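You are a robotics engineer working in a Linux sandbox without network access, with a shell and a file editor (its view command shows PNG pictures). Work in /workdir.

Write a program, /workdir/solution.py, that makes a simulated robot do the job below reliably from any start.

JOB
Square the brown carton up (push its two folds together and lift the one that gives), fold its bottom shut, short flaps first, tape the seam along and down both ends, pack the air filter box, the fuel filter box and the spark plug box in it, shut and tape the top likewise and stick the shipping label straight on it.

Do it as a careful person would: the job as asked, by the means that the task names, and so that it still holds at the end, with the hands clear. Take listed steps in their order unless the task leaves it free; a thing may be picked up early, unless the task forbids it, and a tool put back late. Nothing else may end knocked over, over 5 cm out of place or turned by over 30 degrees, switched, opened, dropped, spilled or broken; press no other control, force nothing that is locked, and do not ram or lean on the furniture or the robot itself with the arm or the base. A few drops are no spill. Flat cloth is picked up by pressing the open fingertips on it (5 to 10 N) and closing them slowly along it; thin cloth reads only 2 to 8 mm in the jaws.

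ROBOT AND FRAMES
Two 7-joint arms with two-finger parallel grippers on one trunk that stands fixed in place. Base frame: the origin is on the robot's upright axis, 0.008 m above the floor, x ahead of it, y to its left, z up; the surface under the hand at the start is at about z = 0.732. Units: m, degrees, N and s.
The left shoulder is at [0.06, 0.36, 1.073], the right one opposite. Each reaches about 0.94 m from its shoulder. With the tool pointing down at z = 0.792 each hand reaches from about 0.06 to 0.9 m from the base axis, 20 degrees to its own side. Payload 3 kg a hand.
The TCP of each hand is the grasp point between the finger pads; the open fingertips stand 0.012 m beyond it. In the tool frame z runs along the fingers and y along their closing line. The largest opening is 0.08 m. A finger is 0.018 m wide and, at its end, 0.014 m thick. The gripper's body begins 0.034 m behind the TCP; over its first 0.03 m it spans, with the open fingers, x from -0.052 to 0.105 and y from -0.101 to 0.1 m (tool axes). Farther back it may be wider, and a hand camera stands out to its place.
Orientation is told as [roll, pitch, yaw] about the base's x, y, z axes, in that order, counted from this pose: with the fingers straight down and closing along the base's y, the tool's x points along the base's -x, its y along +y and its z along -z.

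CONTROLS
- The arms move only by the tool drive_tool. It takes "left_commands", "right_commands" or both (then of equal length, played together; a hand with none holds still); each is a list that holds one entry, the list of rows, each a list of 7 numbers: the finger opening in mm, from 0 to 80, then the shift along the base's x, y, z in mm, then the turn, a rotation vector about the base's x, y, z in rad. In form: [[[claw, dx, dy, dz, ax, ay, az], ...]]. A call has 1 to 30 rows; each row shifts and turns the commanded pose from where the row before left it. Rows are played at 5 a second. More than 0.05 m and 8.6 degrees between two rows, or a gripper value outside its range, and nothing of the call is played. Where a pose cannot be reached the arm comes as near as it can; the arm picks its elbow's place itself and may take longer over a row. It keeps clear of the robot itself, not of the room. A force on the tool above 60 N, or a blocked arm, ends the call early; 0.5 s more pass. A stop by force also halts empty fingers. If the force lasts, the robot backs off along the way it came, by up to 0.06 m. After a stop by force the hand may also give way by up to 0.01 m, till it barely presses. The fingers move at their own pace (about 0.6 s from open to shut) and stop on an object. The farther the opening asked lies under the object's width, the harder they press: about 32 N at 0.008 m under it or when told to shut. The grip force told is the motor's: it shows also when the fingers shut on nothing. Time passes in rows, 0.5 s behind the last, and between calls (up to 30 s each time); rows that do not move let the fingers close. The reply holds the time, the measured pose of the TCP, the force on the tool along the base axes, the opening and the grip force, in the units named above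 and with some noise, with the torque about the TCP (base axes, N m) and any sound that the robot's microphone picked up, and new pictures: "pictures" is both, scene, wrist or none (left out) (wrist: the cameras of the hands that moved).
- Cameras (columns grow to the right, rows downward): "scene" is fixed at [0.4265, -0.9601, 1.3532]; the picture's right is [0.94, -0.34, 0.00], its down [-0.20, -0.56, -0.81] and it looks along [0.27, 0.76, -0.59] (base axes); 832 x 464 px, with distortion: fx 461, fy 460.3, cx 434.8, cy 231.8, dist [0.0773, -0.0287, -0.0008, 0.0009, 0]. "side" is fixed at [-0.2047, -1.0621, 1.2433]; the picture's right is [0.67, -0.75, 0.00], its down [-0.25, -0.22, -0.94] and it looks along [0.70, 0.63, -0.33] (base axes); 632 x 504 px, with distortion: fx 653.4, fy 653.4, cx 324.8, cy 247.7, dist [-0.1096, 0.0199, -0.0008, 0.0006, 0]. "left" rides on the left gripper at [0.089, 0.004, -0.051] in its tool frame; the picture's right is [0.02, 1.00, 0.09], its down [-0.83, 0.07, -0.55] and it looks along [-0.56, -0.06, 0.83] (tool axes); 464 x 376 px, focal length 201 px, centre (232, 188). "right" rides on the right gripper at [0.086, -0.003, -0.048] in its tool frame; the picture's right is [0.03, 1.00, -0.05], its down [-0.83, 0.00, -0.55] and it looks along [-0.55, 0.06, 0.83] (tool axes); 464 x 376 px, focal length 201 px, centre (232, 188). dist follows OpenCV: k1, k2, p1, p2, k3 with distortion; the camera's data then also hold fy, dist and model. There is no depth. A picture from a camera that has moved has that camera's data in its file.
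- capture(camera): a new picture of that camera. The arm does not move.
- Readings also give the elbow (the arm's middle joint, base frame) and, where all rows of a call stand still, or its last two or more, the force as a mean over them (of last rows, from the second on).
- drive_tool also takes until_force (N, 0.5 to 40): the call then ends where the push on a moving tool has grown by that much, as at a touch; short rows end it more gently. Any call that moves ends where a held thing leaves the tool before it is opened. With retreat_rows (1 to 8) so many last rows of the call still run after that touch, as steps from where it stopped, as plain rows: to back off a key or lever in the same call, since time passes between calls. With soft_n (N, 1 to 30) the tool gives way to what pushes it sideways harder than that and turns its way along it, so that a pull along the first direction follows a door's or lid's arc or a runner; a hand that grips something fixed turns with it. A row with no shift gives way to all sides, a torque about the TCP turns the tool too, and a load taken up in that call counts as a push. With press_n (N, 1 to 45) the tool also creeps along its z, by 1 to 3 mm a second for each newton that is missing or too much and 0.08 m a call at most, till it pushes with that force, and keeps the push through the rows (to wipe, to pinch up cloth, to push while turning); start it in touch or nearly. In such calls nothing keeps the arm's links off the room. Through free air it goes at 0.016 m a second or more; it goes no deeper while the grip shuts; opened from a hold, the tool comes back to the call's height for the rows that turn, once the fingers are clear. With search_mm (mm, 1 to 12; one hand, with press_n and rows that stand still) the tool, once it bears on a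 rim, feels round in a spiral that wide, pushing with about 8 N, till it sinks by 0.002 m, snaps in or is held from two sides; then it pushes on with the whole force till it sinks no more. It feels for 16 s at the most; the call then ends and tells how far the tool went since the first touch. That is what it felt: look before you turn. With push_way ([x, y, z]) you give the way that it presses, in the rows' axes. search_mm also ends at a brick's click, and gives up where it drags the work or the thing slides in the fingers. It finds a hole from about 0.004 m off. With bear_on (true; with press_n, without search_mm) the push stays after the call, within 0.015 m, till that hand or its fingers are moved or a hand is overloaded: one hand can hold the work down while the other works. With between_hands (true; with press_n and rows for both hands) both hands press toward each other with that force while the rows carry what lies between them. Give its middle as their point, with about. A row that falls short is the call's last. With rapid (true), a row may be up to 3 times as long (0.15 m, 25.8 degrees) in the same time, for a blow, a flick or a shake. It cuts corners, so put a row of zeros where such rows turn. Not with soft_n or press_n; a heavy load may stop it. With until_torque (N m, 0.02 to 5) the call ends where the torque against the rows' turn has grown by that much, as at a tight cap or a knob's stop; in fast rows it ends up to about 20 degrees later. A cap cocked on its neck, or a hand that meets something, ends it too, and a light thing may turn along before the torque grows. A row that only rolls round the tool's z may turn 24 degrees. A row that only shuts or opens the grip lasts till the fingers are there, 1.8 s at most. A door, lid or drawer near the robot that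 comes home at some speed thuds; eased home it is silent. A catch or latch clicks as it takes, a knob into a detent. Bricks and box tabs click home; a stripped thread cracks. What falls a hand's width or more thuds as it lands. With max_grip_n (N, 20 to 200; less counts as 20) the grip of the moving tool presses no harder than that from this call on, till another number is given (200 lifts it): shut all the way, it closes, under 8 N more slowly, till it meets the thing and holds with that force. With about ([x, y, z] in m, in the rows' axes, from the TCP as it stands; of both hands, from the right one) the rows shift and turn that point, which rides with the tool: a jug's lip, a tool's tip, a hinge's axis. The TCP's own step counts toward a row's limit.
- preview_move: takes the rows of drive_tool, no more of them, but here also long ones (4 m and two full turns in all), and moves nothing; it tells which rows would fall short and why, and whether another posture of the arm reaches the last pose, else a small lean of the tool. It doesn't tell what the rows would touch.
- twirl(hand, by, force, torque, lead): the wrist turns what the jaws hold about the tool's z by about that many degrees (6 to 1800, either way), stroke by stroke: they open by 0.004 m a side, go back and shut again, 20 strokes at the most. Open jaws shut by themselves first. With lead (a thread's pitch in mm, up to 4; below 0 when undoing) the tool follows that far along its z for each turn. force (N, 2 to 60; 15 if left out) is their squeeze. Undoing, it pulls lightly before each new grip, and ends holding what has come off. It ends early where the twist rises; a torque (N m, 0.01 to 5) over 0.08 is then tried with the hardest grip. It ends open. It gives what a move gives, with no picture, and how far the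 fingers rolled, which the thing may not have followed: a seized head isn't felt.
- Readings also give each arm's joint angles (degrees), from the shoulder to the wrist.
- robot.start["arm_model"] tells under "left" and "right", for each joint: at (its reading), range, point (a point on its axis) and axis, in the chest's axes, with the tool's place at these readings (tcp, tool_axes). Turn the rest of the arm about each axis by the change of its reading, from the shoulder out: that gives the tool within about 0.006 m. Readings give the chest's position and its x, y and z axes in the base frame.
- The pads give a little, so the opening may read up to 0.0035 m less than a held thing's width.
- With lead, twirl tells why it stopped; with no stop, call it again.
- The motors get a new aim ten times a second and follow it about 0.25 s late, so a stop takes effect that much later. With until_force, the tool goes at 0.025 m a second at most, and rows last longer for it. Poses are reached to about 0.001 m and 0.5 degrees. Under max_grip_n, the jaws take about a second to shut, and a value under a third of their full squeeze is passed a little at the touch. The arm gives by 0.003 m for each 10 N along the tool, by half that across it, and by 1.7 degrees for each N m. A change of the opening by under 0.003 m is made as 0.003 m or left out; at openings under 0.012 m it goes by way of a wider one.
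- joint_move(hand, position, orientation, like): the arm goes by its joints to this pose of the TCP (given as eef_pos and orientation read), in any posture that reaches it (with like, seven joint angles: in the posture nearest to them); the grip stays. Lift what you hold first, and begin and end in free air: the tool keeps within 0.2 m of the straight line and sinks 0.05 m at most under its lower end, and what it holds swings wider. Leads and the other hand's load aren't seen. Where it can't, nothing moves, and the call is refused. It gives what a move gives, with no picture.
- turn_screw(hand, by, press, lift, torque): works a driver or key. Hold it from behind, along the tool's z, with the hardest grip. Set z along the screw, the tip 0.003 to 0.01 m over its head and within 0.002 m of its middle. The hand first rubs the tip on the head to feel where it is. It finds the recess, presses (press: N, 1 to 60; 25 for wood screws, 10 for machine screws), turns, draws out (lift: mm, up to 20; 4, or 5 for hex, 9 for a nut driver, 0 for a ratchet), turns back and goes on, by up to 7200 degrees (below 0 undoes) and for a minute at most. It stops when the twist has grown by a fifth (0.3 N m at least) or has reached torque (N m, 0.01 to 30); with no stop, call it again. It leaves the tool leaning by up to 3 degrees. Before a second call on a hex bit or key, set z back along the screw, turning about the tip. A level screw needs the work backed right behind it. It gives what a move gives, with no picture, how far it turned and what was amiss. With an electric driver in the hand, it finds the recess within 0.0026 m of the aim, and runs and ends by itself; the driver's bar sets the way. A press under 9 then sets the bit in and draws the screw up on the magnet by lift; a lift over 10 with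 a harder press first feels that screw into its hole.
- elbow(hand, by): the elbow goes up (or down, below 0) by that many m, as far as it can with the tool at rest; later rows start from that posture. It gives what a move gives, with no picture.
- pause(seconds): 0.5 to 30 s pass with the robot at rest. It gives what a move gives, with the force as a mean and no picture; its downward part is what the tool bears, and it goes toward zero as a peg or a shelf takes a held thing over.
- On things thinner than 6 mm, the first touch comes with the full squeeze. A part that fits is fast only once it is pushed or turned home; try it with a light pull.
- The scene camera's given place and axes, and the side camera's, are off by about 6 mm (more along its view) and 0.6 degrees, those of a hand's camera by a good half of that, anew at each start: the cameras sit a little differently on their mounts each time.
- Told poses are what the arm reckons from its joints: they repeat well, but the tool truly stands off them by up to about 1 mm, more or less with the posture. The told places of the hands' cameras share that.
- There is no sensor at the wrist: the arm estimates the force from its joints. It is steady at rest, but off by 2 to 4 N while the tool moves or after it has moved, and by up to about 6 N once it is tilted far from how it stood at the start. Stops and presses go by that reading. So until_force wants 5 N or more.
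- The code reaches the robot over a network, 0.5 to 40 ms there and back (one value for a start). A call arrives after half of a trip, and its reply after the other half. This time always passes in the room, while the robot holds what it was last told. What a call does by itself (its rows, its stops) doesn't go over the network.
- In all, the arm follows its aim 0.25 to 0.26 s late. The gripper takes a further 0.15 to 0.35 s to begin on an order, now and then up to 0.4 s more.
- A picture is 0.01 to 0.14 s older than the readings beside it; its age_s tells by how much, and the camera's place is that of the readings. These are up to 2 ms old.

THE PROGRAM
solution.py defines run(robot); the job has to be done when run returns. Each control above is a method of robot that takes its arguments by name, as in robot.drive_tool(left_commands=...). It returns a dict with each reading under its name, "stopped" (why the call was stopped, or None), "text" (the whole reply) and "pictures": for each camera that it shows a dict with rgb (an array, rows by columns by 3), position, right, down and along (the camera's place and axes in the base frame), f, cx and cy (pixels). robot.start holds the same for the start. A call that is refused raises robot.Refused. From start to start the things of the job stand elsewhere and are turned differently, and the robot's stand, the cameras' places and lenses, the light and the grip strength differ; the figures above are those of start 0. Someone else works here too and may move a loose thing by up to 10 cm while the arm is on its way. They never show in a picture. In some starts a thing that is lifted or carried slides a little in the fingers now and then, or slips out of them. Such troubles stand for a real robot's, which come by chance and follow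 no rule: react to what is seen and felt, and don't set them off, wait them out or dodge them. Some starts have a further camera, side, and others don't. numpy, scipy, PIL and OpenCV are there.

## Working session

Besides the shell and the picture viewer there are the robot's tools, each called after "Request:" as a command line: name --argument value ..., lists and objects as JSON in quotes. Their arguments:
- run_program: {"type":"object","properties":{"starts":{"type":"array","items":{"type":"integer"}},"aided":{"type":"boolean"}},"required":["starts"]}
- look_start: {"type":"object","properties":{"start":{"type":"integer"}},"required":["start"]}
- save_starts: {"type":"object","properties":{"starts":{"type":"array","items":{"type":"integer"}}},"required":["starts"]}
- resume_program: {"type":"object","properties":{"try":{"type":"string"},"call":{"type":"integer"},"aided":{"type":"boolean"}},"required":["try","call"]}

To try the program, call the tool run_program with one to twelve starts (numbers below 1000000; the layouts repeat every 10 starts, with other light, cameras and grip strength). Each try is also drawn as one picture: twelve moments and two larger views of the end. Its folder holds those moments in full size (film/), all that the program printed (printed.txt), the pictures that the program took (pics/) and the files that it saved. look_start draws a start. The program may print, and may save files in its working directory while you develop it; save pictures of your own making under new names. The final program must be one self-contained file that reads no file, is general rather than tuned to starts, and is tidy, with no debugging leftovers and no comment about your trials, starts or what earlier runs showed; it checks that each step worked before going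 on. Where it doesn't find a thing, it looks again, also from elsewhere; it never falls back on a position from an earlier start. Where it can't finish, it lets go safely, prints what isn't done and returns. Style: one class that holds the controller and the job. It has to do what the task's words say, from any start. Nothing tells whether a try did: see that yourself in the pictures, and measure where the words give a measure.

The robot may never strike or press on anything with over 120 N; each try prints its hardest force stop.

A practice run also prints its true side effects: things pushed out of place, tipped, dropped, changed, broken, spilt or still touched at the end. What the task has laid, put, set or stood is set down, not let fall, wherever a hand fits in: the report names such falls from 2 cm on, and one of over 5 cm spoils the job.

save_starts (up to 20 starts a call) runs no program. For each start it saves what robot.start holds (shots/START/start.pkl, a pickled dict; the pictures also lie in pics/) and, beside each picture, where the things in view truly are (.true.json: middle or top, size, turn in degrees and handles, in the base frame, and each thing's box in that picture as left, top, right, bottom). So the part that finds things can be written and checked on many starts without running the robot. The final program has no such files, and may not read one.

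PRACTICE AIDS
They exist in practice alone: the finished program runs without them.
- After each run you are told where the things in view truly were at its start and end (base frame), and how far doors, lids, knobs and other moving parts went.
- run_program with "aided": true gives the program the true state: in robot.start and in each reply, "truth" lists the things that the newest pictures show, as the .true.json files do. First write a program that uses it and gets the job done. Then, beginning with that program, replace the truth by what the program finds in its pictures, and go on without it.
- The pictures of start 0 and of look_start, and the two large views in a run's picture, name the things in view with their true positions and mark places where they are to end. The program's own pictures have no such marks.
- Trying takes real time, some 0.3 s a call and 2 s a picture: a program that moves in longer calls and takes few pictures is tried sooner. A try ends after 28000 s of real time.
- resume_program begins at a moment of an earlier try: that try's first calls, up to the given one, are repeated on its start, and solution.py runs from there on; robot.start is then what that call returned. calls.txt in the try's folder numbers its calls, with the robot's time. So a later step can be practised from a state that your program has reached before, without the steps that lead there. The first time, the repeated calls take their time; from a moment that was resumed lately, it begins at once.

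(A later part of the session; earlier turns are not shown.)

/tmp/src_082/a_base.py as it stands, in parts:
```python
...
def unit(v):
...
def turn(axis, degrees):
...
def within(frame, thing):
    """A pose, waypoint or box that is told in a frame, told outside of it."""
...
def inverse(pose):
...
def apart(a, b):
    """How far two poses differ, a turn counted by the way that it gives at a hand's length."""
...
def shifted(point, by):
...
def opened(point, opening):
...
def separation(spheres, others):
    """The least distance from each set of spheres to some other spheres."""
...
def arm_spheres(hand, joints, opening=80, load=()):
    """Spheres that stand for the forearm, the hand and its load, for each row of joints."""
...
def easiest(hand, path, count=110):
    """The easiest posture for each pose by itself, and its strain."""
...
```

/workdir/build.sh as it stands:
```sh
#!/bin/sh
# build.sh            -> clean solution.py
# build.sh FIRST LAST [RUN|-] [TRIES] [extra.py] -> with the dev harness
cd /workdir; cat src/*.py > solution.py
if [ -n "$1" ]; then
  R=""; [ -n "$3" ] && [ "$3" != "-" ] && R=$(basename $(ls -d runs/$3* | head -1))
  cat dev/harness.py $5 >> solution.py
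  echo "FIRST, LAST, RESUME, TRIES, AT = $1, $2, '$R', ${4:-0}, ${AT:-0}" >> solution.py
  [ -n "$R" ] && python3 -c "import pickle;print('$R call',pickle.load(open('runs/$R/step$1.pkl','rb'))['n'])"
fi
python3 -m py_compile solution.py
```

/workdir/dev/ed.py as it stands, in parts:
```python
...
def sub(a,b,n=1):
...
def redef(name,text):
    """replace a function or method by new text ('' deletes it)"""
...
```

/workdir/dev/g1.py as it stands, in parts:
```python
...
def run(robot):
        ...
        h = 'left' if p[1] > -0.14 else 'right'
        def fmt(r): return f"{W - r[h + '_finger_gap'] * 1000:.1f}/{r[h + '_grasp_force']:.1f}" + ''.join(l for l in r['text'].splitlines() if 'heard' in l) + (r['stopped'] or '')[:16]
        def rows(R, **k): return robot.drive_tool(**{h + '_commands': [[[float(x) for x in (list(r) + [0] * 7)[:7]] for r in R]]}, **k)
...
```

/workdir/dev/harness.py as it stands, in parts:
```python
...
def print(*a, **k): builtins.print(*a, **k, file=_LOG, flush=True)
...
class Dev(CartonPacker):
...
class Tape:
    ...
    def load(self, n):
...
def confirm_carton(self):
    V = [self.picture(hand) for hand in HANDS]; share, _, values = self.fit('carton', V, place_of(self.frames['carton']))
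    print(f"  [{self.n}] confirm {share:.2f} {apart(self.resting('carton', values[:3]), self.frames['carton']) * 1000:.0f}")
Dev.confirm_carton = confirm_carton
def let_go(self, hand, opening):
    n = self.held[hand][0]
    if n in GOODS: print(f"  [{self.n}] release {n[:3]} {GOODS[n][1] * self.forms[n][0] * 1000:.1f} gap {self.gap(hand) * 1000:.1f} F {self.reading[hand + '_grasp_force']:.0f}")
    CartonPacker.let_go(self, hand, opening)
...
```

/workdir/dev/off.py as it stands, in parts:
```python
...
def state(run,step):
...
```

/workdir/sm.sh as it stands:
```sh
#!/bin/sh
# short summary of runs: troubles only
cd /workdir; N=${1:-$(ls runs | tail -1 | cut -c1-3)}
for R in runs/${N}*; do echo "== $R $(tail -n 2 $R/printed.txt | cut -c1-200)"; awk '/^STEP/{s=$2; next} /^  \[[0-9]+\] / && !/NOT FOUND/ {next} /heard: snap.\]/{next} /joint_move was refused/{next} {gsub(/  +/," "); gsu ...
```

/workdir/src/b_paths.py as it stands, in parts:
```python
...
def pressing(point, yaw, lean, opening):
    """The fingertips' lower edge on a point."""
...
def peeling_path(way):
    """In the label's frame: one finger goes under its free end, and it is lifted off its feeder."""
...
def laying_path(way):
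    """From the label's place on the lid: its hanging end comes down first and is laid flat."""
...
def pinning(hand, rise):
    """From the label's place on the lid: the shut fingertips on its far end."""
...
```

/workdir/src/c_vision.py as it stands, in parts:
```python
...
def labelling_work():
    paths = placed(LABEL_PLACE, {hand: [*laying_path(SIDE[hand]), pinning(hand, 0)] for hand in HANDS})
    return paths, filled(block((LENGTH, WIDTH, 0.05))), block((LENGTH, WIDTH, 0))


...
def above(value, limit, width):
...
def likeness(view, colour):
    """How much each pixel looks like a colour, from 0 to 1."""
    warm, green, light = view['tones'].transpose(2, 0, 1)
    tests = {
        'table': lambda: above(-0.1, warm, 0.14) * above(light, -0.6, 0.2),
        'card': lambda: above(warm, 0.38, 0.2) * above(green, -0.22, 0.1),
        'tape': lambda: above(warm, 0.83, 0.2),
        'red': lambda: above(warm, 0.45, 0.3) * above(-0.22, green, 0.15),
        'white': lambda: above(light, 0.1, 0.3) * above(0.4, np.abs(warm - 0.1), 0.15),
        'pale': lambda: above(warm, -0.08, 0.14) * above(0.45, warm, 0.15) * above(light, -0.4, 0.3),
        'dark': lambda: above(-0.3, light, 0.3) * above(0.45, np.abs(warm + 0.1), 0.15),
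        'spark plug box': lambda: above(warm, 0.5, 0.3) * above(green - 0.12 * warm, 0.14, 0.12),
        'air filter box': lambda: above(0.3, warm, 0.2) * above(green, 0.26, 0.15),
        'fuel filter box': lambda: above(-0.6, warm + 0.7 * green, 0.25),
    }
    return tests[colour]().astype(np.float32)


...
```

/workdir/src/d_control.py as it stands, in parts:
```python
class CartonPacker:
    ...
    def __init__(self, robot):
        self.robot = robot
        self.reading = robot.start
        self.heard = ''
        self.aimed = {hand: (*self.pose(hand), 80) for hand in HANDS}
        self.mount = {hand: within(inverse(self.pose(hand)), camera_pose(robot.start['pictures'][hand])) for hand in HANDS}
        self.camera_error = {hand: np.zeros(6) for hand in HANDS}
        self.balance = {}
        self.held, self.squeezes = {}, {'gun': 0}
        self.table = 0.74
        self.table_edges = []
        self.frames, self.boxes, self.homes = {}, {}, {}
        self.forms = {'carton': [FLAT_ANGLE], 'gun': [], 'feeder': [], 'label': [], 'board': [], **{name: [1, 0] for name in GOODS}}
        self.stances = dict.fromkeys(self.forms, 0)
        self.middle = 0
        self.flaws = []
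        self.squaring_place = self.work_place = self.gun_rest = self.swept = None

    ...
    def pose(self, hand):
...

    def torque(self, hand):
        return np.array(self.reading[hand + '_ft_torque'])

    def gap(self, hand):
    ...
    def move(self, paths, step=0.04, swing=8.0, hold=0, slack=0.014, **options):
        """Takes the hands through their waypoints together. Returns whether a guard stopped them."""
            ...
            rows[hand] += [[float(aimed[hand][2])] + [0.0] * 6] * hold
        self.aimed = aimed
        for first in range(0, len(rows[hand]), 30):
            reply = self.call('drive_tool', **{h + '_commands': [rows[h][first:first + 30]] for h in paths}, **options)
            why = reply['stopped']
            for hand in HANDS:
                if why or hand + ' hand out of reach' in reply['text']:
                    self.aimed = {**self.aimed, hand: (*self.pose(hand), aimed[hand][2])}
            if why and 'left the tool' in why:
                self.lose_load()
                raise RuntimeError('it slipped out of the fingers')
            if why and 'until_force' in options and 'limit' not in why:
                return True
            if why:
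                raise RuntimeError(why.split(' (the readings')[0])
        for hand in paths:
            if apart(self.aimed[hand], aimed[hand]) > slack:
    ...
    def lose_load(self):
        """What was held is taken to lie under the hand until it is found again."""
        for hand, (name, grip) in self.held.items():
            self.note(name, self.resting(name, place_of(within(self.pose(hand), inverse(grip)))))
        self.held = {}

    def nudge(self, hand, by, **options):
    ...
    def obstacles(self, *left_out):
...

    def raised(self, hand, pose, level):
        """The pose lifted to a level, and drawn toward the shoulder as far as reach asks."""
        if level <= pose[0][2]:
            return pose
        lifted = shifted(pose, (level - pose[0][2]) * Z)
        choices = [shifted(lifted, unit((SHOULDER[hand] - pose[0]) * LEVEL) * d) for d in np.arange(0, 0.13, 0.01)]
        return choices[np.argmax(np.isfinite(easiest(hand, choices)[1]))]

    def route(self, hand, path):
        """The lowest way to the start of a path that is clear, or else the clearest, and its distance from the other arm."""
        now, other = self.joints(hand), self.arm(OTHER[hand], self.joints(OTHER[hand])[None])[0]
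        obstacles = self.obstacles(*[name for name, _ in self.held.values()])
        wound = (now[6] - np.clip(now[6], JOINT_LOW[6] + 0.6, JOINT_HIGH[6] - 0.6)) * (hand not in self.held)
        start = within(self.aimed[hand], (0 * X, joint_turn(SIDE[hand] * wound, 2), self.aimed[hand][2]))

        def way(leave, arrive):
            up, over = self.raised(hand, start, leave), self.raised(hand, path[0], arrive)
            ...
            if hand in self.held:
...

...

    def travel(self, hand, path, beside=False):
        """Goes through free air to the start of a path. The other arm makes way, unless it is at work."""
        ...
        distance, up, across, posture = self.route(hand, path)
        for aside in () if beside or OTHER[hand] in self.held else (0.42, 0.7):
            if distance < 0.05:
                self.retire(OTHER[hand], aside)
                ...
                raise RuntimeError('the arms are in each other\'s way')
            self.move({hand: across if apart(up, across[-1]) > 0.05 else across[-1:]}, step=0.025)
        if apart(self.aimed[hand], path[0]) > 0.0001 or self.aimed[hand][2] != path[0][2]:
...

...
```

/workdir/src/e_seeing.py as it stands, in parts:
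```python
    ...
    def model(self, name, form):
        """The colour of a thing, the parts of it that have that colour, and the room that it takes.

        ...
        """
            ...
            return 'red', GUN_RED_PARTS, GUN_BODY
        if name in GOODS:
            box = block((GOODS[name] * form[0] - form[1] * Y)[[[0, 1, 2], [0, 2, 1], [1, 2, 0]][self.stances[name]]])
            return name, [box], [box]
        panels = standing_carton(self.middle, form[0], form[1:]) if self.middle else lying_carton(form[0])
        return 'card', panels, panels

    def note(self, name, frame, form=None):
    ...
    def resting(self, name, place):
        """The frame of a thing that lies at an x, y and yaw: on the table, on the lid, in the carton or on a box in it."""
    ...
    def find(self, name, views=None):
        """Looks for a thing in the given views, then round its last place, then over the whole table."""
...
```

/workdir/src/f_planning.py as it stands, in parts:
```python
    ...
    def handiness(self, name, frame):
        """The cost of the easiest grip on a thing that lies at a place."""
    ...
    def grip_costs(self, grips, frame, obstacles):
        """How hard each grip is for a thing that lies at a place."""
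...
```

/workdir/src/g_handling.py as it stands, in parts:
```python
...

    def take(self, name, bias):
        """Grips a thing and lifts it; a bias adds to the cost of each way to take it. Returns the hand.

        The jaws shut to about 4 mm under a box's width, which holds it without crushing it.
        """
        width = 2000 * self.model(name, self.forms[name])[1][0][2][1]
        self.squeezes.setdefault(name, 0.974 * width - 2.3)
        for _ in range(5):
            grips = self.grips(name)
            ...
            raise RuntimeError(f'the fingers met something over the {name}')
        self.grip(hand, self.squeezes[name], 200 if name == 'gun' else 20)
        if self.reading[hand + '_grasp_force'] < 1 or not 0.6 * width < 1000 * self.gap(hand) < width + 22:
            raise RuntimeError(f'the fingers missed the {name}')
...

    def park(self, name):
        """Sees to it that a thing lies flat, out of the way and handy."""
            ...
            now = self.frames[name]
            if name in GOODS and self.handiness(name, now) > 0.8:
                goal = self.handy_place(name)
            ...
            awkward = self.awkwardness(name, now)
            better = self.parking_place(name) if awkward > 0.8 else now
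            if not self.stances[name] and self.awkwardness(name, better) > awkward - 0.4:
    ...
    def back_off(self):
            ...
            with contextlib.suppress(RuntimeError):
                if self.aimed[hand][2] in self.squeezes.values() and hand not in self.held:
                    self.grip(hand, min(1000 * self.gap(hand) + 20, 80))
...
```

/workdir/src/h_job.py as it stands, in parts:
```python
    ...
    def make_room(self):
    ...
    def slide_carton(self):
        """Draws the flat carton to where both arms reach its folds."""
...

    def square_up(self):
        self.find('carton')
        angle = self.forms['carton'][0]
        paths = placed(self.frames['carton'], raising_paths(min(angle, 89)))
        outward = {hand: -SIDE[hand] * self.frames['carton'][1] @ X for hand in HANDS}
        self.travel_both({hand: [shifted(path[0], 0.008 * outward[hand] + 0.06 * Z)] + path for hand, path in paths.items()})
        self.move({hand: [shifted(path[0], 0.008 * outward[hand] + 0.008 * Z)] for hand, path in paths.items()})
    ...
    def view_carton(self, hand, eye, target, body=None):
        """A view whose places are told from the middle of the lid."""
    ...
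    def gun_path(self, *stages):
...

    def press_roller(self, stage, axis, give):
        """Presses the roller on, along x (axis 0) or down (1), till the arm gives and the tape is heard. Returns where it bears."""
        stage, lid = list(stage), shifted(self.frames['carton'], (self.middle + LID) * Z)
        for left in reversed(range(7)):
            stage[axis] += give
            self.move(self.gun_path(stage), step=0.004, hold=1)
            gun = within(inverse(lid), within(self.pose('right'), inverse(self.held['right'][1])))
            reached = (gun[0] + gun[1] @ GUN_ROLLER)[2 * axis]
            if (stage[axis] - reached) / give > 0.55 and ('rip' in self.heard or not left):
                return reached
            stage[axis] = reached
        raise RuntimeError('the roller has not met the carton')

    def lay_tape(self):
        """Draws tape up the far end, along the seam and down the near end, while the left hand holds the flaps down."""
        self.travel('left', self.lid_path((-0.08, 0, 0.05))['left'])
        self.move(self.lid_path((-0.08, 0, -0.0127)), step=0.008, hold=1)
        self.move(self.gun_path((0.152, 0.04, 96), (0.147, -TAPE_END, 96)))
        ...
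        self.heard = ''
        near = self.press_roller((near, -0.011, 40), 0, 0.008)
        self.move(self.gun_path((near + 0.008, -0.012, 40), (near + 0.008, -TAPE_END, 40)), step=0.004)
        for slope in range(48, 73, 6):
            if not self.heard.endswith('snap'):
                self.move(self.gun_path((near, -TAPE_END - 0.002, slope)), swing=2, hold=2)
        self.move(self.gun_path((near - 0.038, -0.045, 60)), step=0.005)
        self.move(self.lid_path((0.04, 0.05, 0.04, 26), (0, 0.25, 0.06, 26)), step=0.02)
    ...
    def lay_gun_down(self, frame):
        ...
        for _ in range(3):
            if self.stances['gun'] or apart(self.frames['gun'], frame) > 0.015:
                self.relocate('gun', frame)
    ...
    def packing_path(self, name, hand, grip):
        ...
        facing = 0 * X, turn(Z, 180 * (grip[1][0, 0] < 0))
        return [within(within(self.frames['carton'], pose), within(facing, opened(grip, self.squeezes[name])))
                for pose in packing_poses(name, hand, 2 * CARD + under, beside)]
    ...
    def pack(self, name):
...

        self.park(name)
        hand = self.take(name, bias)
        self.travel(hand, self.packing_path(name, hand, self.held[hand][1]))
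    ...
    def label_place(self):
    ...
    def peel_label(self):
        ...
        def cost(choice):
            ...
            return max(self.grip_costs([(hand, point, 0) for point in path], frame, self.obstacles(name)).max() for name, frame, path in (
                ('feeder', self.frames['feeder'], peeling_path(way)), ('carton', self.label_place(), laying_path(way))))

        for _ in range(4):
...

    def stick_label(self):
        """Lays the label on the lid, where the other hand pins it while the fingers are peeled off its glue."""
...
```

```bash
cd /workdir && cat > /tmp/e.py <<'EOF'
exec(open('dev/ed.py').read())
sub("self.held, self.squeezes = {}, {'gun': 0}","self.held = {}")
sub("""    def torque(self, hand):
        return np.array(self.reading[hand + '_ft_torque'])
""","""    def squeeze(self, hand):
        return self.reading[hand + '_grasp_force']
""")
sub("if why and 'left the tool' in why:","if why and 'left the tool' in why or any(self.squeeze(hand) < 0.4 for hand in self.held):")
sub("""    def take(self, name, bias):
        \"\"\"Grips a thing and lifts it; a bias adds to the cost of each way to take it. Returns the hand.

        The jaws shut to about 4 mm under a box's width, which holds it without crushing it.
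        \"\"\"
        width = 2000 * self.model(name, self.forms[name])[1][0][2][1]
        self.squeezes.setdefault(name, 0.974 * width - 2.3)
""","""    def grip_gently(self, hand, width):
        \"\"\"Shuts the jaws on a light box a little farther each time, till they just hold it.

        They go by whole millimetres from where they stand; easing the order off at once keeps them from pressing on.
        \"\"\"
        point, target = self.aimed[hand], 1.02 * width
        for _ in range(12):
            self.grip(hand, width + 6)
            target = 1000 * self.gap(hand) - np.ceil(1000 * self.gap(hand) - target + 0.3)
            self.move({hand: [(point[0], point[1] @ turn(Y, 1.15), target), opened(point, target + 1.3)]}, hold=3)
            if self.squeeze(hand) > 2.2:
                return

    def take(self, name, bias):
        \"\"\"Grips a thing and lifts it; a bias adds to the cost of each way to take it. Returns the hand.\"\"\"
        width = 2000 * self.model(name, self.forms[name])[1][0][2][1]
""")
sub("""        self.grip(hand, self.squeezes[name], 200 if name == 'gun' else 20)
        if self.reading[hand + '_grasp_force'] < 1 or""","""        if name in GOODS:
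            self.grip_gently(hand, width)
        else:
            self.grip(hand, 0)
        if self.squeeze(hand) < 1 or""")
sub("if self.aimed[hand][2] in self.squeezes.values() and hand not in self.held:","if self.squeeze(hand) > 1 and hand not in self.held:")
sub("opened(grip, self.squeezes[name])","opened(grip, self.aimed[hand][2])")
# travel
sub("""        choices = [shifted(lifted, unit((SHOULDER[hand] - pose[0]) * LEVEL) * d) for d in np.arange(0, 0.13, 0.01)]
        return choices[np.argmax(np.isfinite(easiest(hand, choices)[1]))]""","""        choices = [shifted(lifted, unit((SHOULDER[hand] - pose[0]) * LEVEL) * d) for d in np.arange(0, 0.14, 0.01)]
        joints, strain = easiest(hand, choices)
        return choices[np.argmax(np.isfinite(strain) & (joints[:, 3] > JOINT_LOW[3] + 0.2))]""")
sub("""        for aside in () if beside or OTHER[hand] in self.held else (0.42, 0.7):
            if distance < 0.05:""","""        joints, strain = easiest(hand, path)
        ahead = self.arm(hand, joints[np.isfinite(strain)]).reshape(-1, 4)
        for aside in () if beside or OTHER[hand] in self.held else (0.42, 0.7):
            if distance < 0.05 or len(ahead) and separation(ahead, self.arm_now(OTHER[hand])) < 0.05:""")
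sub("now, other = self.joints(hand), self.arm(OTHER[hand], self.joints(OTHER[hand])[None])[0]","now, other = self.joints(hand), self.arm_now(OTHER[hand])")
sub("""    def raised(self, hand, pose, level):""","""    def arm_now(self, hand):
        return self.arm(hand, self.joints(hand)[None])[0]

    def raised(self, hand, pose, level):""")
sub("else across[-1:]}, step=0.025)","else across[-1:]}, step=0.025, slack=0.04)")
# label
redef('pinning','''
def pinning_grips(hand):
    """From the label's place on the lid: the ways to set the shut fingertips on its far end."""
    return [(hand, pressing(0.04 * X, yaw, lean, 0), lean / 200) for yaw in range(0, 360, 15) for lean in (0, 20, 32)]
''')
sub("{hand: [*laying_path(SIDE[hand]), pinning(hand, 0)] for hand in HANDS}","{hand: [*laying_path(SIDE[hand]), pressing(0.04 * X, 0, 0, 0)] for hand in HANDS}")
sub("""                ('feeder', self.frames['feeder'], peeling_path(way)), ('carton', self.label_place(), laying_path(way))))
""","""                ('feeder', self.frames['feeder'], peeling_path(way)), ('carton', self.label_place(), laying_path(way)))) - 0.15 * way * SIDE[hand]
""")
redef('stick_label','''
    def pinning_pose(self, hand, place):
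        """The pose on the label's far end that leaves the other arm the most room to draw back."""
        pins = pinning_grips(hand)
        holder = arm_spheres(OTHER[hand], self.joints(OTHER[hand])[None])[0, :-4]
        holder = np.vstack([holder, holder - np.r_[0.08 * place[1][:, 0], 0]])
        joints = easiest(hand, [within(place, pin) for _, pin, _ in pins])[0]
        near = np.maximum(0.08 - separation(arm_spheres(hand, joints)[:, :-4], holder), 0)
        return within(place, pins[np.argmin(self.grip_costs(pins, place, self.obstacles('carton')) + (near / 0.04) ** 2)][1])

    def stick_label(self):
        """Lays the label on the lid, where the other hand pins it while the fingers are peeled off its glue."""
        for hand, (_, grip) in list(self.held.items()):
            other, laying = OTHER[hand], laying_path(np.sign(grip[1][1, 0]))
            self.travel(hand, [within(self.label_place(), point) for point in laying])
            self.find('carton', [self.view_carton(other, (0, -0.22 * SIDE[hand], 0.2), 0 * X)])
            place = self.label_place()
            self.move({hand: [within(place, point) for point in laying]}, step=0.005)
            pin = self.pinning_pose(other, place)
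            over = shifted(pin, 0.045 * Z)
            self.travel(other, [shifted(over, 0.1 * SIDE[other] * Y), over, pin])
            self.move({other: [over]})
            self.move({other: [shifted(pin, -0.004 * Z)]}, step=0.004, hold=1)
            self.let_go(hand, 16)
            self.nudge(hand, place[1] @ [-0.06, 0, 0], step=0.003)
            self.nudge(hand, place[1] @ [-0.08, 0, 0.05], step=0.01, slack=0.1)
            self.move({other: [over]}, step=0.005)
        self.note('label', self.label_place())
''')
# square up
sub("""    def square_up(self):
        self.find('carton')
""","""    def square_up(self):
        self.find('carton')
        if self.forms['carton'][0] < 6 and apart(self.frames['carton'], self.squaring_place) > 0.03:
            self.make_room()
            self.slide_carton()
""")
sub("apart(self.frames['gun'], frame) > 0.015","apart(self.frames['gun'], frame) > 0.03")
redef('press_roller','''
    def press_roller(self, stage, axis, give):
        """Presses the roller on, along x (axis 0) or down (1), till the arm or the grip gives and the tape is heard. Returns where it bears."""
        stage, lid, gap = list(stage), shifted(self.frames['carton'], (self.middle + LID) * Z), self.gap('right')
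        for left in reversed(range(7)):
            stage[axis] += give
            self.move(self.gun_path(stage), step=0.004, hold=1)
            gun = within(inverse(lid), within(self.pose('right'), inverse(self.held['right'][1])))
            reached = (gun[0] + gun[1] @ GUN_ROLLER)[2 * axis]
            if 'rip' in self.heard or not left:
                if self.gap('right') > gap + 0.0008:
                    return stage[axis] - give
                if (stage[axis] - reached) / give > 0.55:
                    return reached
            stage[axis] = reached
        raise RuntimeError('the roller has not met the carton')
''')
sub("""        near = self.press_roller((near, -0.011, 40), 0, 0.008)
        self.move(self.gun_path((near + 0.008, -0.012, 40), (near + 0.008, -TAPE_END, 40)), step=0.004)""","""        wall = self.press_roller((near, -0.011, 40), 0, 0.008)
        self.move(self.gun_path((wall + 0.008, -0.012, 40), (wall + 0.008, -TAPE_END, 40)), step=0.004)""")
sub("self.move(self.gun_path((near, -TAPE_END - 0.002, slope)), swing=2, hold=2)","self.move(self.gun_path((wall, -TAPE_END - 0.002, slope)), swing=2, hold=2)")
sub("(near - 0.038, -0.045, 60)","(near - 0.034, -0.045, 60)")
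sub("above(green - 0.12 * warm, 0.14, 0.12),","above(green - 0.12 * warm, 0.105, 0.12) * above(light, -1.15, 0.4),")
sub("""    def park(self, name):""","""    def park(self, name, tolerance=0.8):""")
sub("self.handiness(name, now) > 0.8:","self.handiness(name, now) > tolerance:")
sub("if awkward > 0.8 else now","if awkward > tolerance else now")
sub("""        self.park(name)
        hand = self.take(name, bias)""","""        self.park(name, 1.5)
        hand = self.take(name, bias)""")
s=open('dev/harness.py').read()
s=s.replace('''self.frames['carton']) * 1000:.0f}")
Dev.confirm''','''self.frames['carton']) * 1000:.0f}")
    if share < 0.3 or apart(self.resting('carton', values[:3]), self.frames['carton']) > 0.015:
        self.find('carton')
        raise RuntimeError('the carton is not where it was')
Dev.confirm''').replace("_grasp_force']:.0f}","_grasp_force']:.1f}")
open('dev/harness.py','w').write(s)
EOF
python3 /tmp/e.py && grep -n "torque\|squeezes" src/*.py
cat > /tmp/a.py <<'EOF'
exec(open('dev/off.py').read())
for run,n in (('083_start28',509),('083_start29',509),('084_start24',506),('084_start27',530),('084_start31',583)):
    j=state(run,20); f=open(j.dir+'/replies.pkl','rb')
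    while True:
        k,c,r=pickle.load(f)
        if k==n: j.reading=r; break
    h=list(j.held)[0]; o=OTHER[h]; p=j.pinning_pose(o,j.label_place()); q,s=easiest(o,[p])
    print(run,h,p[1][:,2],p[1][:,0],s,separation(arm_spheres(o,q,0),arm_spheres(h,j.joints(h)[None],0)[0]))
EOF
python3 /tmp/a.py; ./build.sh 0 23 - 3
```

```text
083_start28 right [-0.175  0.5   -0.848] [-0.28   0.801  0.53 ] [0.] [0.03]
083_start29 left [-0.167  0.503 -0.848] [-0.267  0.805  0.53 ] [0.] [0.026]
084_start24 left [-0.188  0.495 -0.848] [-0.301  0.793  0.53 ] [0.] [0.029]
084_start27 left [-0.17   0.502 -0.848] [-0.272  0.803  0.53 ] [0.] [0.026]
084_start31 right [-0.198 -0.491 -0.848] [-0.317 -0.786  0.53 ] [0.] [0.028]
```

```bash
cd /workdir && python3 - <<'EOF'
exec(open('dev/ed.py').read())
sub("pressing(0.04 * X, yaw, lean, 0), lean / 200) for yaw in range(0, 360, 15)","pressing(0.04 * X, -SIDE[hand] * yaw, lean, 0), lean / 200) for yaw in range(60, 181, 15)")
sub("the ways to set the shut fingertips on its far end.","the ways to set the shut fingertips on its far end, from the hand's own side.")
EOF
python3 /tmp/a.py; ./build.sh 0 23 - 3
```

```text
083_start28 right [-0.346 -0.401 -0.848] [-0.554 -0.642  0.53 ] [0.001] [0.027]
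083_start29 left [-0.167  0.503 -0.848] [-0.267  0.805  0.53 ] [0.] [0.026]
084_start24 left [-0.188  0.495 -0.848] [-0.301  0.793  0.53 ] [0.] [0.029]
084_start27 left [-0.17   0.502 -0.848] [-0.272  0.803  0.53 ] [0.] [0.026]
084_start31 right [-0.198 -0.491 -0.848] [-0.317 -0.786  0.53 ] [0.] [0.028]
```

Request:
run_program --starts '[20,32,33,36]' --aided true

```text
start 20: the program ran to its end; ended at 1485 s after 687 calls; force stops 0; side effects: none; picture: runs/097_start20/film.png
truly, at the start (base frame, m): brown carton middle [0.66, -0.335, 0.734], turned -97.0 degrees; air filter box middle [0.63, -0.12, 0.751], turned -107.0 degrees; brown carton inside top [0.615, -0.33, 0.81], turned -97.0 degrees; fuel filter box middle [0.738, -0.162, 0.751], turned 170.0 degrees; spark plug box middle [0.693, 0.0, 0.745], turned 77.0 degrees; shipping label middle [0.796, -0.023, 0.807], turned -119.0 degrees; brown carton back bottom flap middle [0.553, -0.473, 0.743], turned to 0.0 degrees (shut 90.0, open 0.0); brown carton right bottom flap middle [0.552, -0.508, 0.736], turned to -0.0 degrees (shut 90.0, open 0.0); brown carton front bottom flap middle [0.571, -0.324, 0.734], turned to 0.0 degrees (shut 90.0, open 0.0); brown carton back wall middle [0.641, -0.484, 0.743], turned to 178.0 degrees (shut 90.0, open 0.0); brown carton left bottom flap middle [0.58, -0.29, 0.74], turned to 0.0 degrees (shut 90.0, open 0.0); brown carton right wall middle [0.636, -0.519, 0.736], turned to 2.0 degrees (shut 90.0, open 0.0); label feeder middle [0.819, -0.035, 0.769], turned -119.0 degrees; brown carton left wall middle [0.664, -0.301, 0.74], turned to 2.0 degrees (shut 90.0, open 0.0); brown carton back top flap middle [0.729, -0.495, 0.743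], turned to 0.0 degrees (shut 90.0, open 0.0); brown carton right top flap middle [0.72, -0.53, 0.736], turned to -0.0 degrees (shut 90.0, open 0.0)
truly, at the end (base frame, m): brown carton middle [0.632, -0.229, 0.784], turned 175.0 degrees; air filter box middle [0.639, -0.15, 0.754], turned -94.0 degrees; brown carton inside top [0.639, -0.153, 0.74], turned 175.0 degrees; fuel filter box middle [0.641, -0.15, 0.792], turned 86.0 degrees; spark plug box middle [0.588, -0.149, 0.752], turned -93.0 degrees; shipping label middle [0.636, -0.126, 0.837], turned -95.0 degrees; brown carton front top flap middle [0.636, -0.191, 0.835], turned to 90.3 degrees (shut 90.0, open 0.0); brown carton right top flap middle [0.563, -0.145, 0.831], turned to 90.6 degrees (shut 90.0, open 0.0); brown carton right wall middle [0.525, -0.143, 0.784], turned to 88.1 degrees (shut 90.0, open 0.0); brown carton back top flap middle [0.637, -0.114, 0.835], turned to 90.3 degrees (shut 90.0, open 0.0); brown carton left top flap middle [0.71, -0.16, 0.831], turned to 91.0 degrees (shut 90.0, open 0.0); brown carton right bottom flap middle [0.563, -0.145, 0.737], turned to 89.7 degrees (shut 90.0, open 0.0); brown carton front bottom flap middle [0.636, -0.191, 0.734], turned to 90.0 degrees (shut 90.0, open 0.0)
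truly, parts that move: brown carton back bottom flap turns from 90 (shut) to 0 (open) degrees: 0 at the start, -86.8 to 90.4 on the way, 90 at the end; brown carton right bottom flap turns from 90 (shut) to 0 (open) degrees: -0 at the start, -0 to 150.1 on the way, 89.7 at the end; brown carton front bottom flap turns from 90 (shut) to 0 (open) degrees: 0 at the start, -86.9 to 90.4 on the way, 90 at the end; brown carton back wall turns from 90 (shut) to 0 (open) degrees: 178 at the start, 45 to 178 on the way, 91.9 at the end; brown carton left bottom flap turns from 90 (shut) to 0 (open) degrees: 0 at the start, 0 to 151.1 on the way, 89.7 at the end; brown carton right wall turns from 90 (shut) to 0 (open) degrees: 2 at the start, 2 to 135 on the way, 88.1 at the end; brown carton left wall turns from 90 (shut) to 0 (open) degrees: 2 at the start, 2 to 135 on the way, 88.1 at the end; brown carton back top flap turns from 90 (shut) to 0 (open) degrees: 0 at the start, -86.5 to 90.3 on the way, 90.3 at the end

start 32: the program ran to its end; ended at 1403 s after 647 calls; force stops 0; side effects: none; picture: runs/097_start32/film.png
truly, at the start (base frame, m): brown carton middle [0.738, -0.038, 0.744], turned -107.0 degrees; air filter box middle [0.62, 0.221, 0.761], turned 145.0 degrees; brown carton inside top [0.695, -0.026, 0.821], turned -107.0 degrees; fuel filter box middle [0.765, 0.164, 0.761], turned 137.0 degrees; spark plug box middle [0.752, 0.316, 0.756], turned 100.0 degrees; shipping label middle [0.933, 0.18, 0.817], turned -78.0 degrees; brown carton back bottom flap middle [0.609, -0.156, 0.753], turned to 0.0 degrees (shut 90.0, open 0.0); brown carton right bottom flap middle [0.603, -0.191, 0.747], turned to -0.0 degrees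 (shut 90.0, open 0.0); brown carton back wall middle [0.694, -0.182, 0.753], turned to 178.0 degrees (shut 90.0, open 0.0); brown carton front bottom flap middle [0.653, -0.013, 0.744], turned to 0.0 degrees (shut 90.0, open 0.0); brown carton left bottom flap middle [0.667, 0.02, 0.751], turned to 0.0 degrees (shut 90.0, open 0.0); brown carton left wall middle [0.748, -0.005, 0.751], turned to 2.0 degrees (shut 90.0, open 0.0); brown carton back top flap middle [0.779, -0.208, 0.753], turned to 0.0 degrees (shut 90.0, open 0.0); brown carton front top flap middle [0.823, -0.064, 0.744], turned to 0.0 degrees (shut 90.0, open 0.0); brown carton left top flap middle [0.829, -0.029, 0.751], turned to 0.0 degrees (shut 90.0, open 0.0)
truly, at the end (base frame, m): brown carton middle [0.664, -0.111, 0.795], turned 166.0 degrees; air filter box middle [0.681, -0.039, 0.765], turned -105.0 degrees; brown carton inside top [0.682, -0.037, 0.75], turned 166.0 degrees; fuel filter box middle [0.683, -0.032, 0.803], turned 76.0 degrees; spark plug box middle [0.631, -0.024, 0.763], turned -103.0 degrees; shipping label middle [0.683, -0.01, 0.847], turned -104.0 degrees
truly, parts that move: brown carton back bottom flap turns from 90 (shut) to 0 (open) degrees: 0 at the start, -87.5 to 90.3 on the way, 90 at the end; brown carton right bottom flap turns from 90 (shut) to 0 (open) degrees: -0 at the start, -0 to 148.1 on the way, 89.7 at the end; brown carton back wall turns from 90 (shut) to 0 (open) degrees: 178 at the start, 45 to 178 on the way, 92.4 at the end; brown carton front bottom flap turns from 90 (shut) to 0 (open) degrees: 0 at the start, -88.2 to 90.4 on the way, 90 at the end; brown carton left bottom flap turns from 90 (shut) to 0 (open) degrees: 0 at the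 start, 0 to 155.6 on the way, 91.7 at the end; brown carton left wall turns from 90 (shut) to 0 (open) degrees: 2 at the start, 2 to 135 on the way, 87.5 at the end; brown carton back top flap turns from 90 (shut) to 0 (open) degrees: 0 at the start, -86.9 to 90.4 on the way, 90.4 at the end; brown carton front top flap turns from 90 (shut) to 0 (open) degrees: 0 at the start, -86.8 to 90.4 on the way, 90.3 at the end

start 33: the program ran to its end; ended at 1016 s after 509 calls; force stops 0; side effects: none; picture: runs/097_start33/film.png
truly, at the start (base frame, m): brown carton middle [0.74, 0.001, 0.749], turned -104.0 degrees; air filter box middle [0.659, 0.205, 0.767], turned -112.0 degrees; brown carton inside top [0.696, 0.012, 0.825], turned -104.0 degrees; fuel filter box middle [0.793, 0.19, 0.767], turned 109.0 degrees; spark plug box middle [0.747, 0.299, 0.761], turned 175.0 degrees; shipping label middle [0.91, 0.198, 0.822], turned -93.0 degrees; brown carton back bottom flap middle [0.618, -0.124, 0.758], turned to 0.0 degrees (shut 90.0, open 0.0); brown carton right bottom flap middle [0.613, -0.159, 0.751], turned to -0.0 degrees (shut 90.0, open 0.0); brown carton back wall middle [0.704, -0.145, 0.758], turned to 178.0 degrees (shut 90.0, open 0.0); brown carton right wall middle [0.696, -0.179, 0.751], turned to 2.0 degrees (shut 90.0, open 0.0); brown carton right top flap middle [0.778, -0.199, 0.751], turned to -0.0 degrees (shut 90.0, open 0.0); brown carton back top flap middle [0.79, -0.166, 0.758], turned to 0.0 degrees (shut 90.0, open 0.0); brown carton front bottom flap middle [0.653, 0.022, 0.749], turned to 0.0 degrees (shut 90.0, open 0.0); brown carton left bottom flap middle [0.665, 0.055, 0.755], turned to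 0.0 degrees (shut 90.0, open 0.0); brown carton left wall middle [0.748, 0.035, 0.755], turned to 2.0 degrees (shut 90.0, open 0.0); brown carton front top flap middle [0.826, -0.02, 0.749], turned to 0.0 degrees (shut 90.0, open 0.0)
truly, at the end (base frame, m): brown carton middle [0.656, -0.15, 0.799], turned 166.0 degrees; air filter box middle [0.673, -0.075, 0.771], turned -105.0 degrees; brown carton inside top [0.675, -0.076, 0.755], turned 166.0 degrees; fuel filter box middle [0.818, 0.011, 0.768], turned 153.0 degrees; spark plug box middle [0.63, -0.064, 0.769], turned -107.0 degrees; shipping label middle [0.91, 0.198, 0.822], turned -93.0 degrees; brown carton back top flap middle [0.696, 0.029, 0.875], turned to -50.0 degrees (shut 90.0, open 0.0); brown carton right top flap middle [0.564, -0.047, 0.884], turned to 0.1 degrees (shut 90.0, open 0.0); brown carton front top flap middle [0.648, -0.179, 0.874], turned to -51.0 degrees (shut 90.0, open 0.0); brown carton back wall middle [0.689, 0.0, 0.799], turned to 92.3 degrees (shut 90.0, open 0.0); brown carton right wall middle [0.564, -0.047, 0.799], turned to 87.7 degrees (shut 90.0, open 0.0)
truly, parts that move: brown carton back bottom flap turns from 90 (shut) to 0 (open) degrees: 0 at the start, -86.6 to 90.4 on the way, 90.2 at the end; brown carton right bottom flap turns from 90 (shut) to 0 (open) degrees: -0 at the start, -0 to 150.6 on the way, 89.9 at the end; brown carton back wall turns from 90 (shut) to 0 (open) degrees: 178 at the start, 45.4 to 178 on the way, 92.3 at the end; brown carton right wall turns from 90 (shut) to 0 (open) degrees: 2 at the start, 2 to 134.6 on the way, 87.7 at the end; brown carton right top flap turns from 90 (shut) to 0 (open) degrees: -0 at the start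, -0 to 0.1 on the way, 0.1 at the end; brown carton back top flap turns from 90 (shut) to 0 (open) degrees: 0 at the start, -85.5 to 1.9 on the way, -50 at the end; brown carton front bottom flap turns from 90 (shut) to 0 (open) degrees: 0 at the start, -87.4 to 90.4 on the way, 90.2 at the end; brown carton left bottom flap turns from 90 (shut) to 0 (open) degrees: 0 at the start, 0 to 151.3 on the way, 89.9 at the end

start 36: the program ran to its end; ended at 1231 s after 531 calls; force stops 0; side effects: none; picture: runs/097_start36/film.png
truly, at the start (base frame, m): brown carton middle [0.703, -0.138, 0.747], turned -86.0 degrees; air filter box middle [0.68, 0.252, 0.765], turned 167.0 degrees; brown carton inside top [0.658, -0.141, 0.824], turned -86.0 degrees; fuel filter box middle [0.796, 0.106, 0.765], turned 158.0 degrees; spark plug box middle [0.667, 0.14, 0.759], turned 64.0 degrees; shipping label middle [0.857, 0.215, 0.821], turned -112.0 degrees; brown carton back bottom flap middle [0.625, -0.294, 0.756], turned to 0.0 degrees (shut 90.0, open 0.0); brown carton front bottom flap middle [0.614, -0.144, 0.747], turned to 0.0 degrees (shut 90.0, open 0.0); brown carton back wall middle [0.714, -0.287, 0.756], turned to 178.0 degrees (shut 90.0, open 0.0); brown carton right bottom flap middle [0.632, -0.328, 0.75], turned to -0.0 degrees (shut 90.0, open 0.0); brown carton left bottom flap middle [0.616, -0.109, 0.754], turned to 0.0 degrees (shut 90.0, open 0.0); brown carton right wall middle [0.716, -0.322, 0.75], turned to 2.0 degrees (shut 90.0, open 0.0); brown carton left wall middle [0.7, -0.103, 0.754], turned to 2.0 degrees (shut 90.0, open 0.0); brown carton back top flap middle [0.802, -0.281, 0.756], turned to 0.0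 degrees (shut 90.0, open 0.0); brown carton front top flap middle [0.791, -0.131, 0.747], turned to 0.0 degrees (shut 90.0, open 0.0); brown carton right top flap middle [0.801, -0.316, 0.75], turned to -0.0 degrees (shut 90.0, open 0.0)
truly, at the end (base frame, m): brown carton middle [0.644, -0.172, 0.798], turned 166.0 degrees; air filter box middle [0.662, -0.097, 0.769], turned 76.0 degrees; brown carton inside top [0.663, -0.097, 0.753], turned 166.0 degrees; fuel filter box middle [0.664, -0.098, 0.808], turned 76.0 degrees; spark plug box middle [0.609, -0.083, 0.766], turned 77.0 degrees; shipping label middle [0.663, -0.073, 0.85], turned -104.0 degrees; brown carton front top flap middle [0.653, -0.135, 0.848], turned to 90.3 degrees (shut 90.0, open 0.0); brown carton right top flap middle [0.589, -0.077, 0.844], turned to 90.9 degrees (shut 90.0, open 0.0); brown carton right wall middle [0.551, -0.069, 0.798], turned to 87.5 degrees (shut 90.0, open 0.0)
truly, parts that move: brown carton back bottom flap turns from 90 (shut) to 0 (open) degrees: 0 at the start, -87.8 to 90.4 on the way, 90 at the end; brown carton front bottom flap turns from 90 (shut) to 0 (open) degrees: 0 at the start, -87.4 to 90.3 on the way, 90 at the end; brown carton back wall turns from 90 (shut) to 0 (open) degrees: 178 at the start, 45.3 to 178 on the way, 92.5 at the end; brown carton right bottom flap turns from 90 (shut) to 0 (open) degrees: -0 at the start, -0 to 152.3 on the way, 89.7 at the end; brown carton left bottom flap turns from 90 (shut) to 0 (open) degrees: 0 at the start, 0 to 148.9 on the way, 89.7 at the end; brown carton right wall turns from 90 (shut) to 0 (open) degrees: 2 at the start, 2 to 134.7 on the way, 87.5 at the end; brown carton left wall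 turns from 90 (shut) to 0 (open) degrees: 2 at the start, 2 to 134.7 on the way, 87.5 at the end; brown carton back top flap turns from 90 (shut) to 0 (open) degrees: 0 at the start, -87.1 to 90.3 on the way, 90.3 at the end
```

```bash
cd /workdir && ./sm.sh
```

```text
== runs/097_start20 
0: [8] fuel f v[2, 4, 6, 8] [0.5, 0.0] NOT FOUND
9:tape_seam: the tape does not lie as it should
22:END (call 687, t 1485, cpu 34)
== runs/097_start32 
1:park: it slipped out of the fingers
12:pack: the spark plug box does not show in the hand
12:pack: the spark plug box does not show in the hand
17: [573] drive_tool F18 ['heard: snap, rip, snap, rip, snap']
22:END (call 647, t 1403, cpu 27)
== runs/097_start33 
13:pack: it slipped out of the fingers
13: [373] drive_tool F4 stopped in row 1 (left hand): the held thing left the tool; the commanded pose is now the measured one []
13: [394] drive_tool F3 stopped in row 16 (left hand): the held thing left the tool; the commanded pose is now the measured one ['heard: thud']
13:pack: it slipped out of the fingers
13: [401] air fi v[399, 401] [0.49, 0.48, 0.36, 0.0] NOT FOUND
14: [462] drive_tool F4 stopped in row 14 (left hand): the held thing left the tool; the commanded pose is now the measured one ['heard: thud']
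14:pack: it slipped out of the fingers
14: [469] fuel f v[467, 469] [0.11, 0.43, 0.0] NOT FOUND
14: [477] fuel f v[471, 473, 475, 477] [0.05, 0.35, 0.0] NOT FOUND
14: [485] fuel f v[479, 481, 483, 485] [0.07, 0.43, 0.35] NOT FOUND
14:pack: the fuel filter box is not to be found
14: [491] fuel f v[489, 491] [0.09, 0.45, 0.0] NOT FOUND
14: [499] fuel f v[493, 495, 497, 499] [0.03, 0.34, 0.0] NOT FOUND
14: [507] fuel f v[501, 503, 505, 507] [0.07, 0.42, 0.33] NOT FOUND
== runs/097_start36 
22:END (call 531, t 1231, cpu 24)
```

```bash
cd /workdir && grep -n "slipped\|not show" -B2 runs/097_start32/log.txt | cut -c1-150; sed -n '/STEP 9/,/STEP 10/p' runs/097_start20/log.txt | grep -v "gun v" | cut -c1-150;  sed -n '/STEP 13/,$p' runs/097_start33/log.txt | cut -c1-150 | head -32
```

```text
23-  [59] spark  v[57, 59] [0.98] [  0.753   0.318 -79.945] [0.93 0.  ] true at [ 1.4 -0.8 12.9] yaw -0.1 scale 0.953 tilt 0
24-  [62] spark  v[62] [1.0] [  0.754   0.316 -80.233] [0.94 0.  ] true at [-0.7 -2.3 12.9] yaw 0.2 scale 0.953 tilt 0
25:park: it slipped out of the fingers
--
89-  [389] spark  v[389] [0.98] [  0.801   0.336 -79.397] [0.94 0.  ] true at [-0.3  3.9 12.9] yaw -0.6 scale 0.953 tilt 0
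90-  [400] grip v[400] [0.27, 0.2, 0.27] [0. 0. 0.] 0.0
91:pack: the spark plug box does not show in the hand
--
95-  [415] spark  v[415] [1.0] [  0.805   0.337 -78.866] [ 0.94 -0.  ] true at [-1.  -2.7 12.9] yaw -0.1 scale 0.953 tilt 0
96-  [427] grip v[427] [0.27, 0.2, 0.2] [0. 0. 0.] 0.0
97:pack: the spark plug box does not show in the hand
STEP 9 taping the bottom (call 300, t 636, cpu 24)
  [320] carton v[318, 320] [0.89] [ 0.627 -0.162 -0.891] [88.2 53.8 88.4 52.1 90. ] true th 88.1 at [  0.3   0.5 125. ] yaw 0.1 tilt 0.1 flaps [53, 91
  [322] grip v[322] [0.94, 0.94, 0.94] [ 2.3  0.  -0.4] -0.5
   [342] drive_tool F18  ['heard: snap']
  [357] carton v[354, 357] [0.88] [ 0.628 -0.161 -0.231] [87.9 88.7 90.  88.  90. ] true th 88.1 at [  0.5   0.6 125.1] yaw -0.2 tilt 0.0 flaps [90, 9
tape_seam: the tape does not lie as it should
  [379] carton v[377, 379] [0.91] [ 0.629 -0.162 -0.649] [88.3 89.  90.  87.3 90. ] true th 88.1 at [  0.3   1.5 125. ] yaw 0.2 tilt 0.1 flaps [90, 91
  [381] grip v[381] [0.95, 0.96, 0.95] [ 2.6  0.  -0.7] -0.5
   [399] drive_tool F18  ['heard: snap']
  [414] carton v[411, 414] [0.87] [ 0.631 -0.16   0.031] [88.  88.4 90.  88.2 90. ] true th 88.1 at [  0.2   0.5 125.1] yaw -0.0 tilt 0.0 flaps [90, 9
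STEP 10 turning the carton over (call 414, t 876, cpu 27)
STEP 13 packing the air filter box (call 357, t 775, cpu 20)
  [361] air fi v[359, 361] [0.99] [   0.637    0.384 -112.483] [1.02 0.  ] true at [ 0.4 -0.7 19.2] yaw 0.5 scale 1.009 tilt 0
  [363] air fi v[363] [1.0] [   0.635    0.384 -112.384] [1.02 0.  ] true at [-1.   1.1 19.2] yaw 0.4 scale 1.009 tilt 0
pack: it slipped out of the fingers
   [373] drive_tool F4 stopped in row 1 (left hand): the held thing left the tool; the commanded pose is now the measured one []
  [380] air fi v[378, 380] [1.0] [   0.632    0.381 -113.997] [1.02 0.  ] true at [ 0.1 -0.1 19.2] yaw -0.0 scale 1.009 tilt 0
  [382] air fi v[382] [1.0] [   0.63     0.381 -113.936] [1.02 0.  ] true at [-1.   1.5 19.2] yaw -0.1 scale 1.009 tilt 0
   [394] drive_tool F3 stopped in row 16 (left hand): the held thing left the tool; the commanded pose is now the measured one ['heard: thud']
pack: it slipped out of the fingers
  [401] air fi v[399, 401] [0.49, 0.48, 0.36, 0.0] NOT FOUND
  [409] air fi v[403, 405, 407, 409] [0.69, 0.69, 0.47, 0.36] [   0.703    0.129 -106.348] [1.02 0.  ] true at [-1.1  1.1 19.2] yaw -0.7 scale 1.009 t
  [411] air fi v[411] [1.0] [   0.706    0.131 -106.957] [1.02 0.  ] true at [ 1.3 -1.7 19.2] yaw -0.0 scale 1.009 tilt 0
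  [423] release air 56.0 gap 55.4 F 3.4
  [426] air fi v[426] [1.0] [   0.662    0.383 -106.529] [1.02 0.  ] true at [ 1.7 -1.2 19.2] yaw 0.5 scale 1.009 tilt 0
  [428] air fi v[428] [1.0] [   0.658    0.382 -106.492] [1.02 0.  ] true at [-0.8  2.2 19.2] yaw 0.5 scale 1.009 tilt 0
  [440] grip v[440] [0.7, 0.65, 0.7] [0.3 0.  5.8] 0.3
  [440] carton v[440] [0.98] [  0.67   -0.076 -14.174] [ 91.9 -54.6  -2.2 -52.6  -1.7] true th 87.7 at [ 2.4  1.6 51.4] yaw -0.4 tilt 0.1 flaps [-51, 
  [442] release air 56.0 gap 55.4 F 4.3
  [446] air fi v[446] [0.82] [   0.672   -0.072 -105.225] [1.02 0.  ] true at [ 2.8  1.6 16.4] yaw 0.2 scale 1.009 tilt 0
STEP 14 packing the fuel filter box (call 446, t 923, cpu 24)
  [450] fuel f v[448, 450] [0.9] [   0.851    0.337 -102.94 ] [1.02 0.  ] true at [ 1.7  0.6 19.2] yaw -0.1 scale 1.014 tilt 0
  [453] fuel f v[453] [1.0] [   0.853    0.335 -103.254] [1.02 0.  ] true at [ 0.6 -2.  19.2] yaw 0.3 scale 1.014 tilt 0
   [462] drive_tool F4 stopped in row 14 (left hand): the held thing left the tool; the commanded pose is now the measured one ['heard: thud']
pack: it slipped out of the fingers
  [469] fuel f v[467, 469] [0.11, 0.43, 0.0] NOT FOUND
  [477] fuel f v[471, 473, 475, 477] [0.05, 0.35, 0.0] NOT FOUND
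  [485] fuel f v[479, 481, 483, 485] [0.07, 0.43, 0.35] NOT FOUND
pack: the fuel filter box is not to be found
  [491] fuel f v[489, 491] [0.09, 0.45, 0.0] NOT FOUND
  [499] fuel f v[493, 495, 497, 499] [0.03, 0.34, 0.0] NOT FOUND
  [507] fuel f v[501, 503, 505, 507] [0.07, 0.42, 0.33] NOT FOUND
pack: the fuel filter box is not to be found
```

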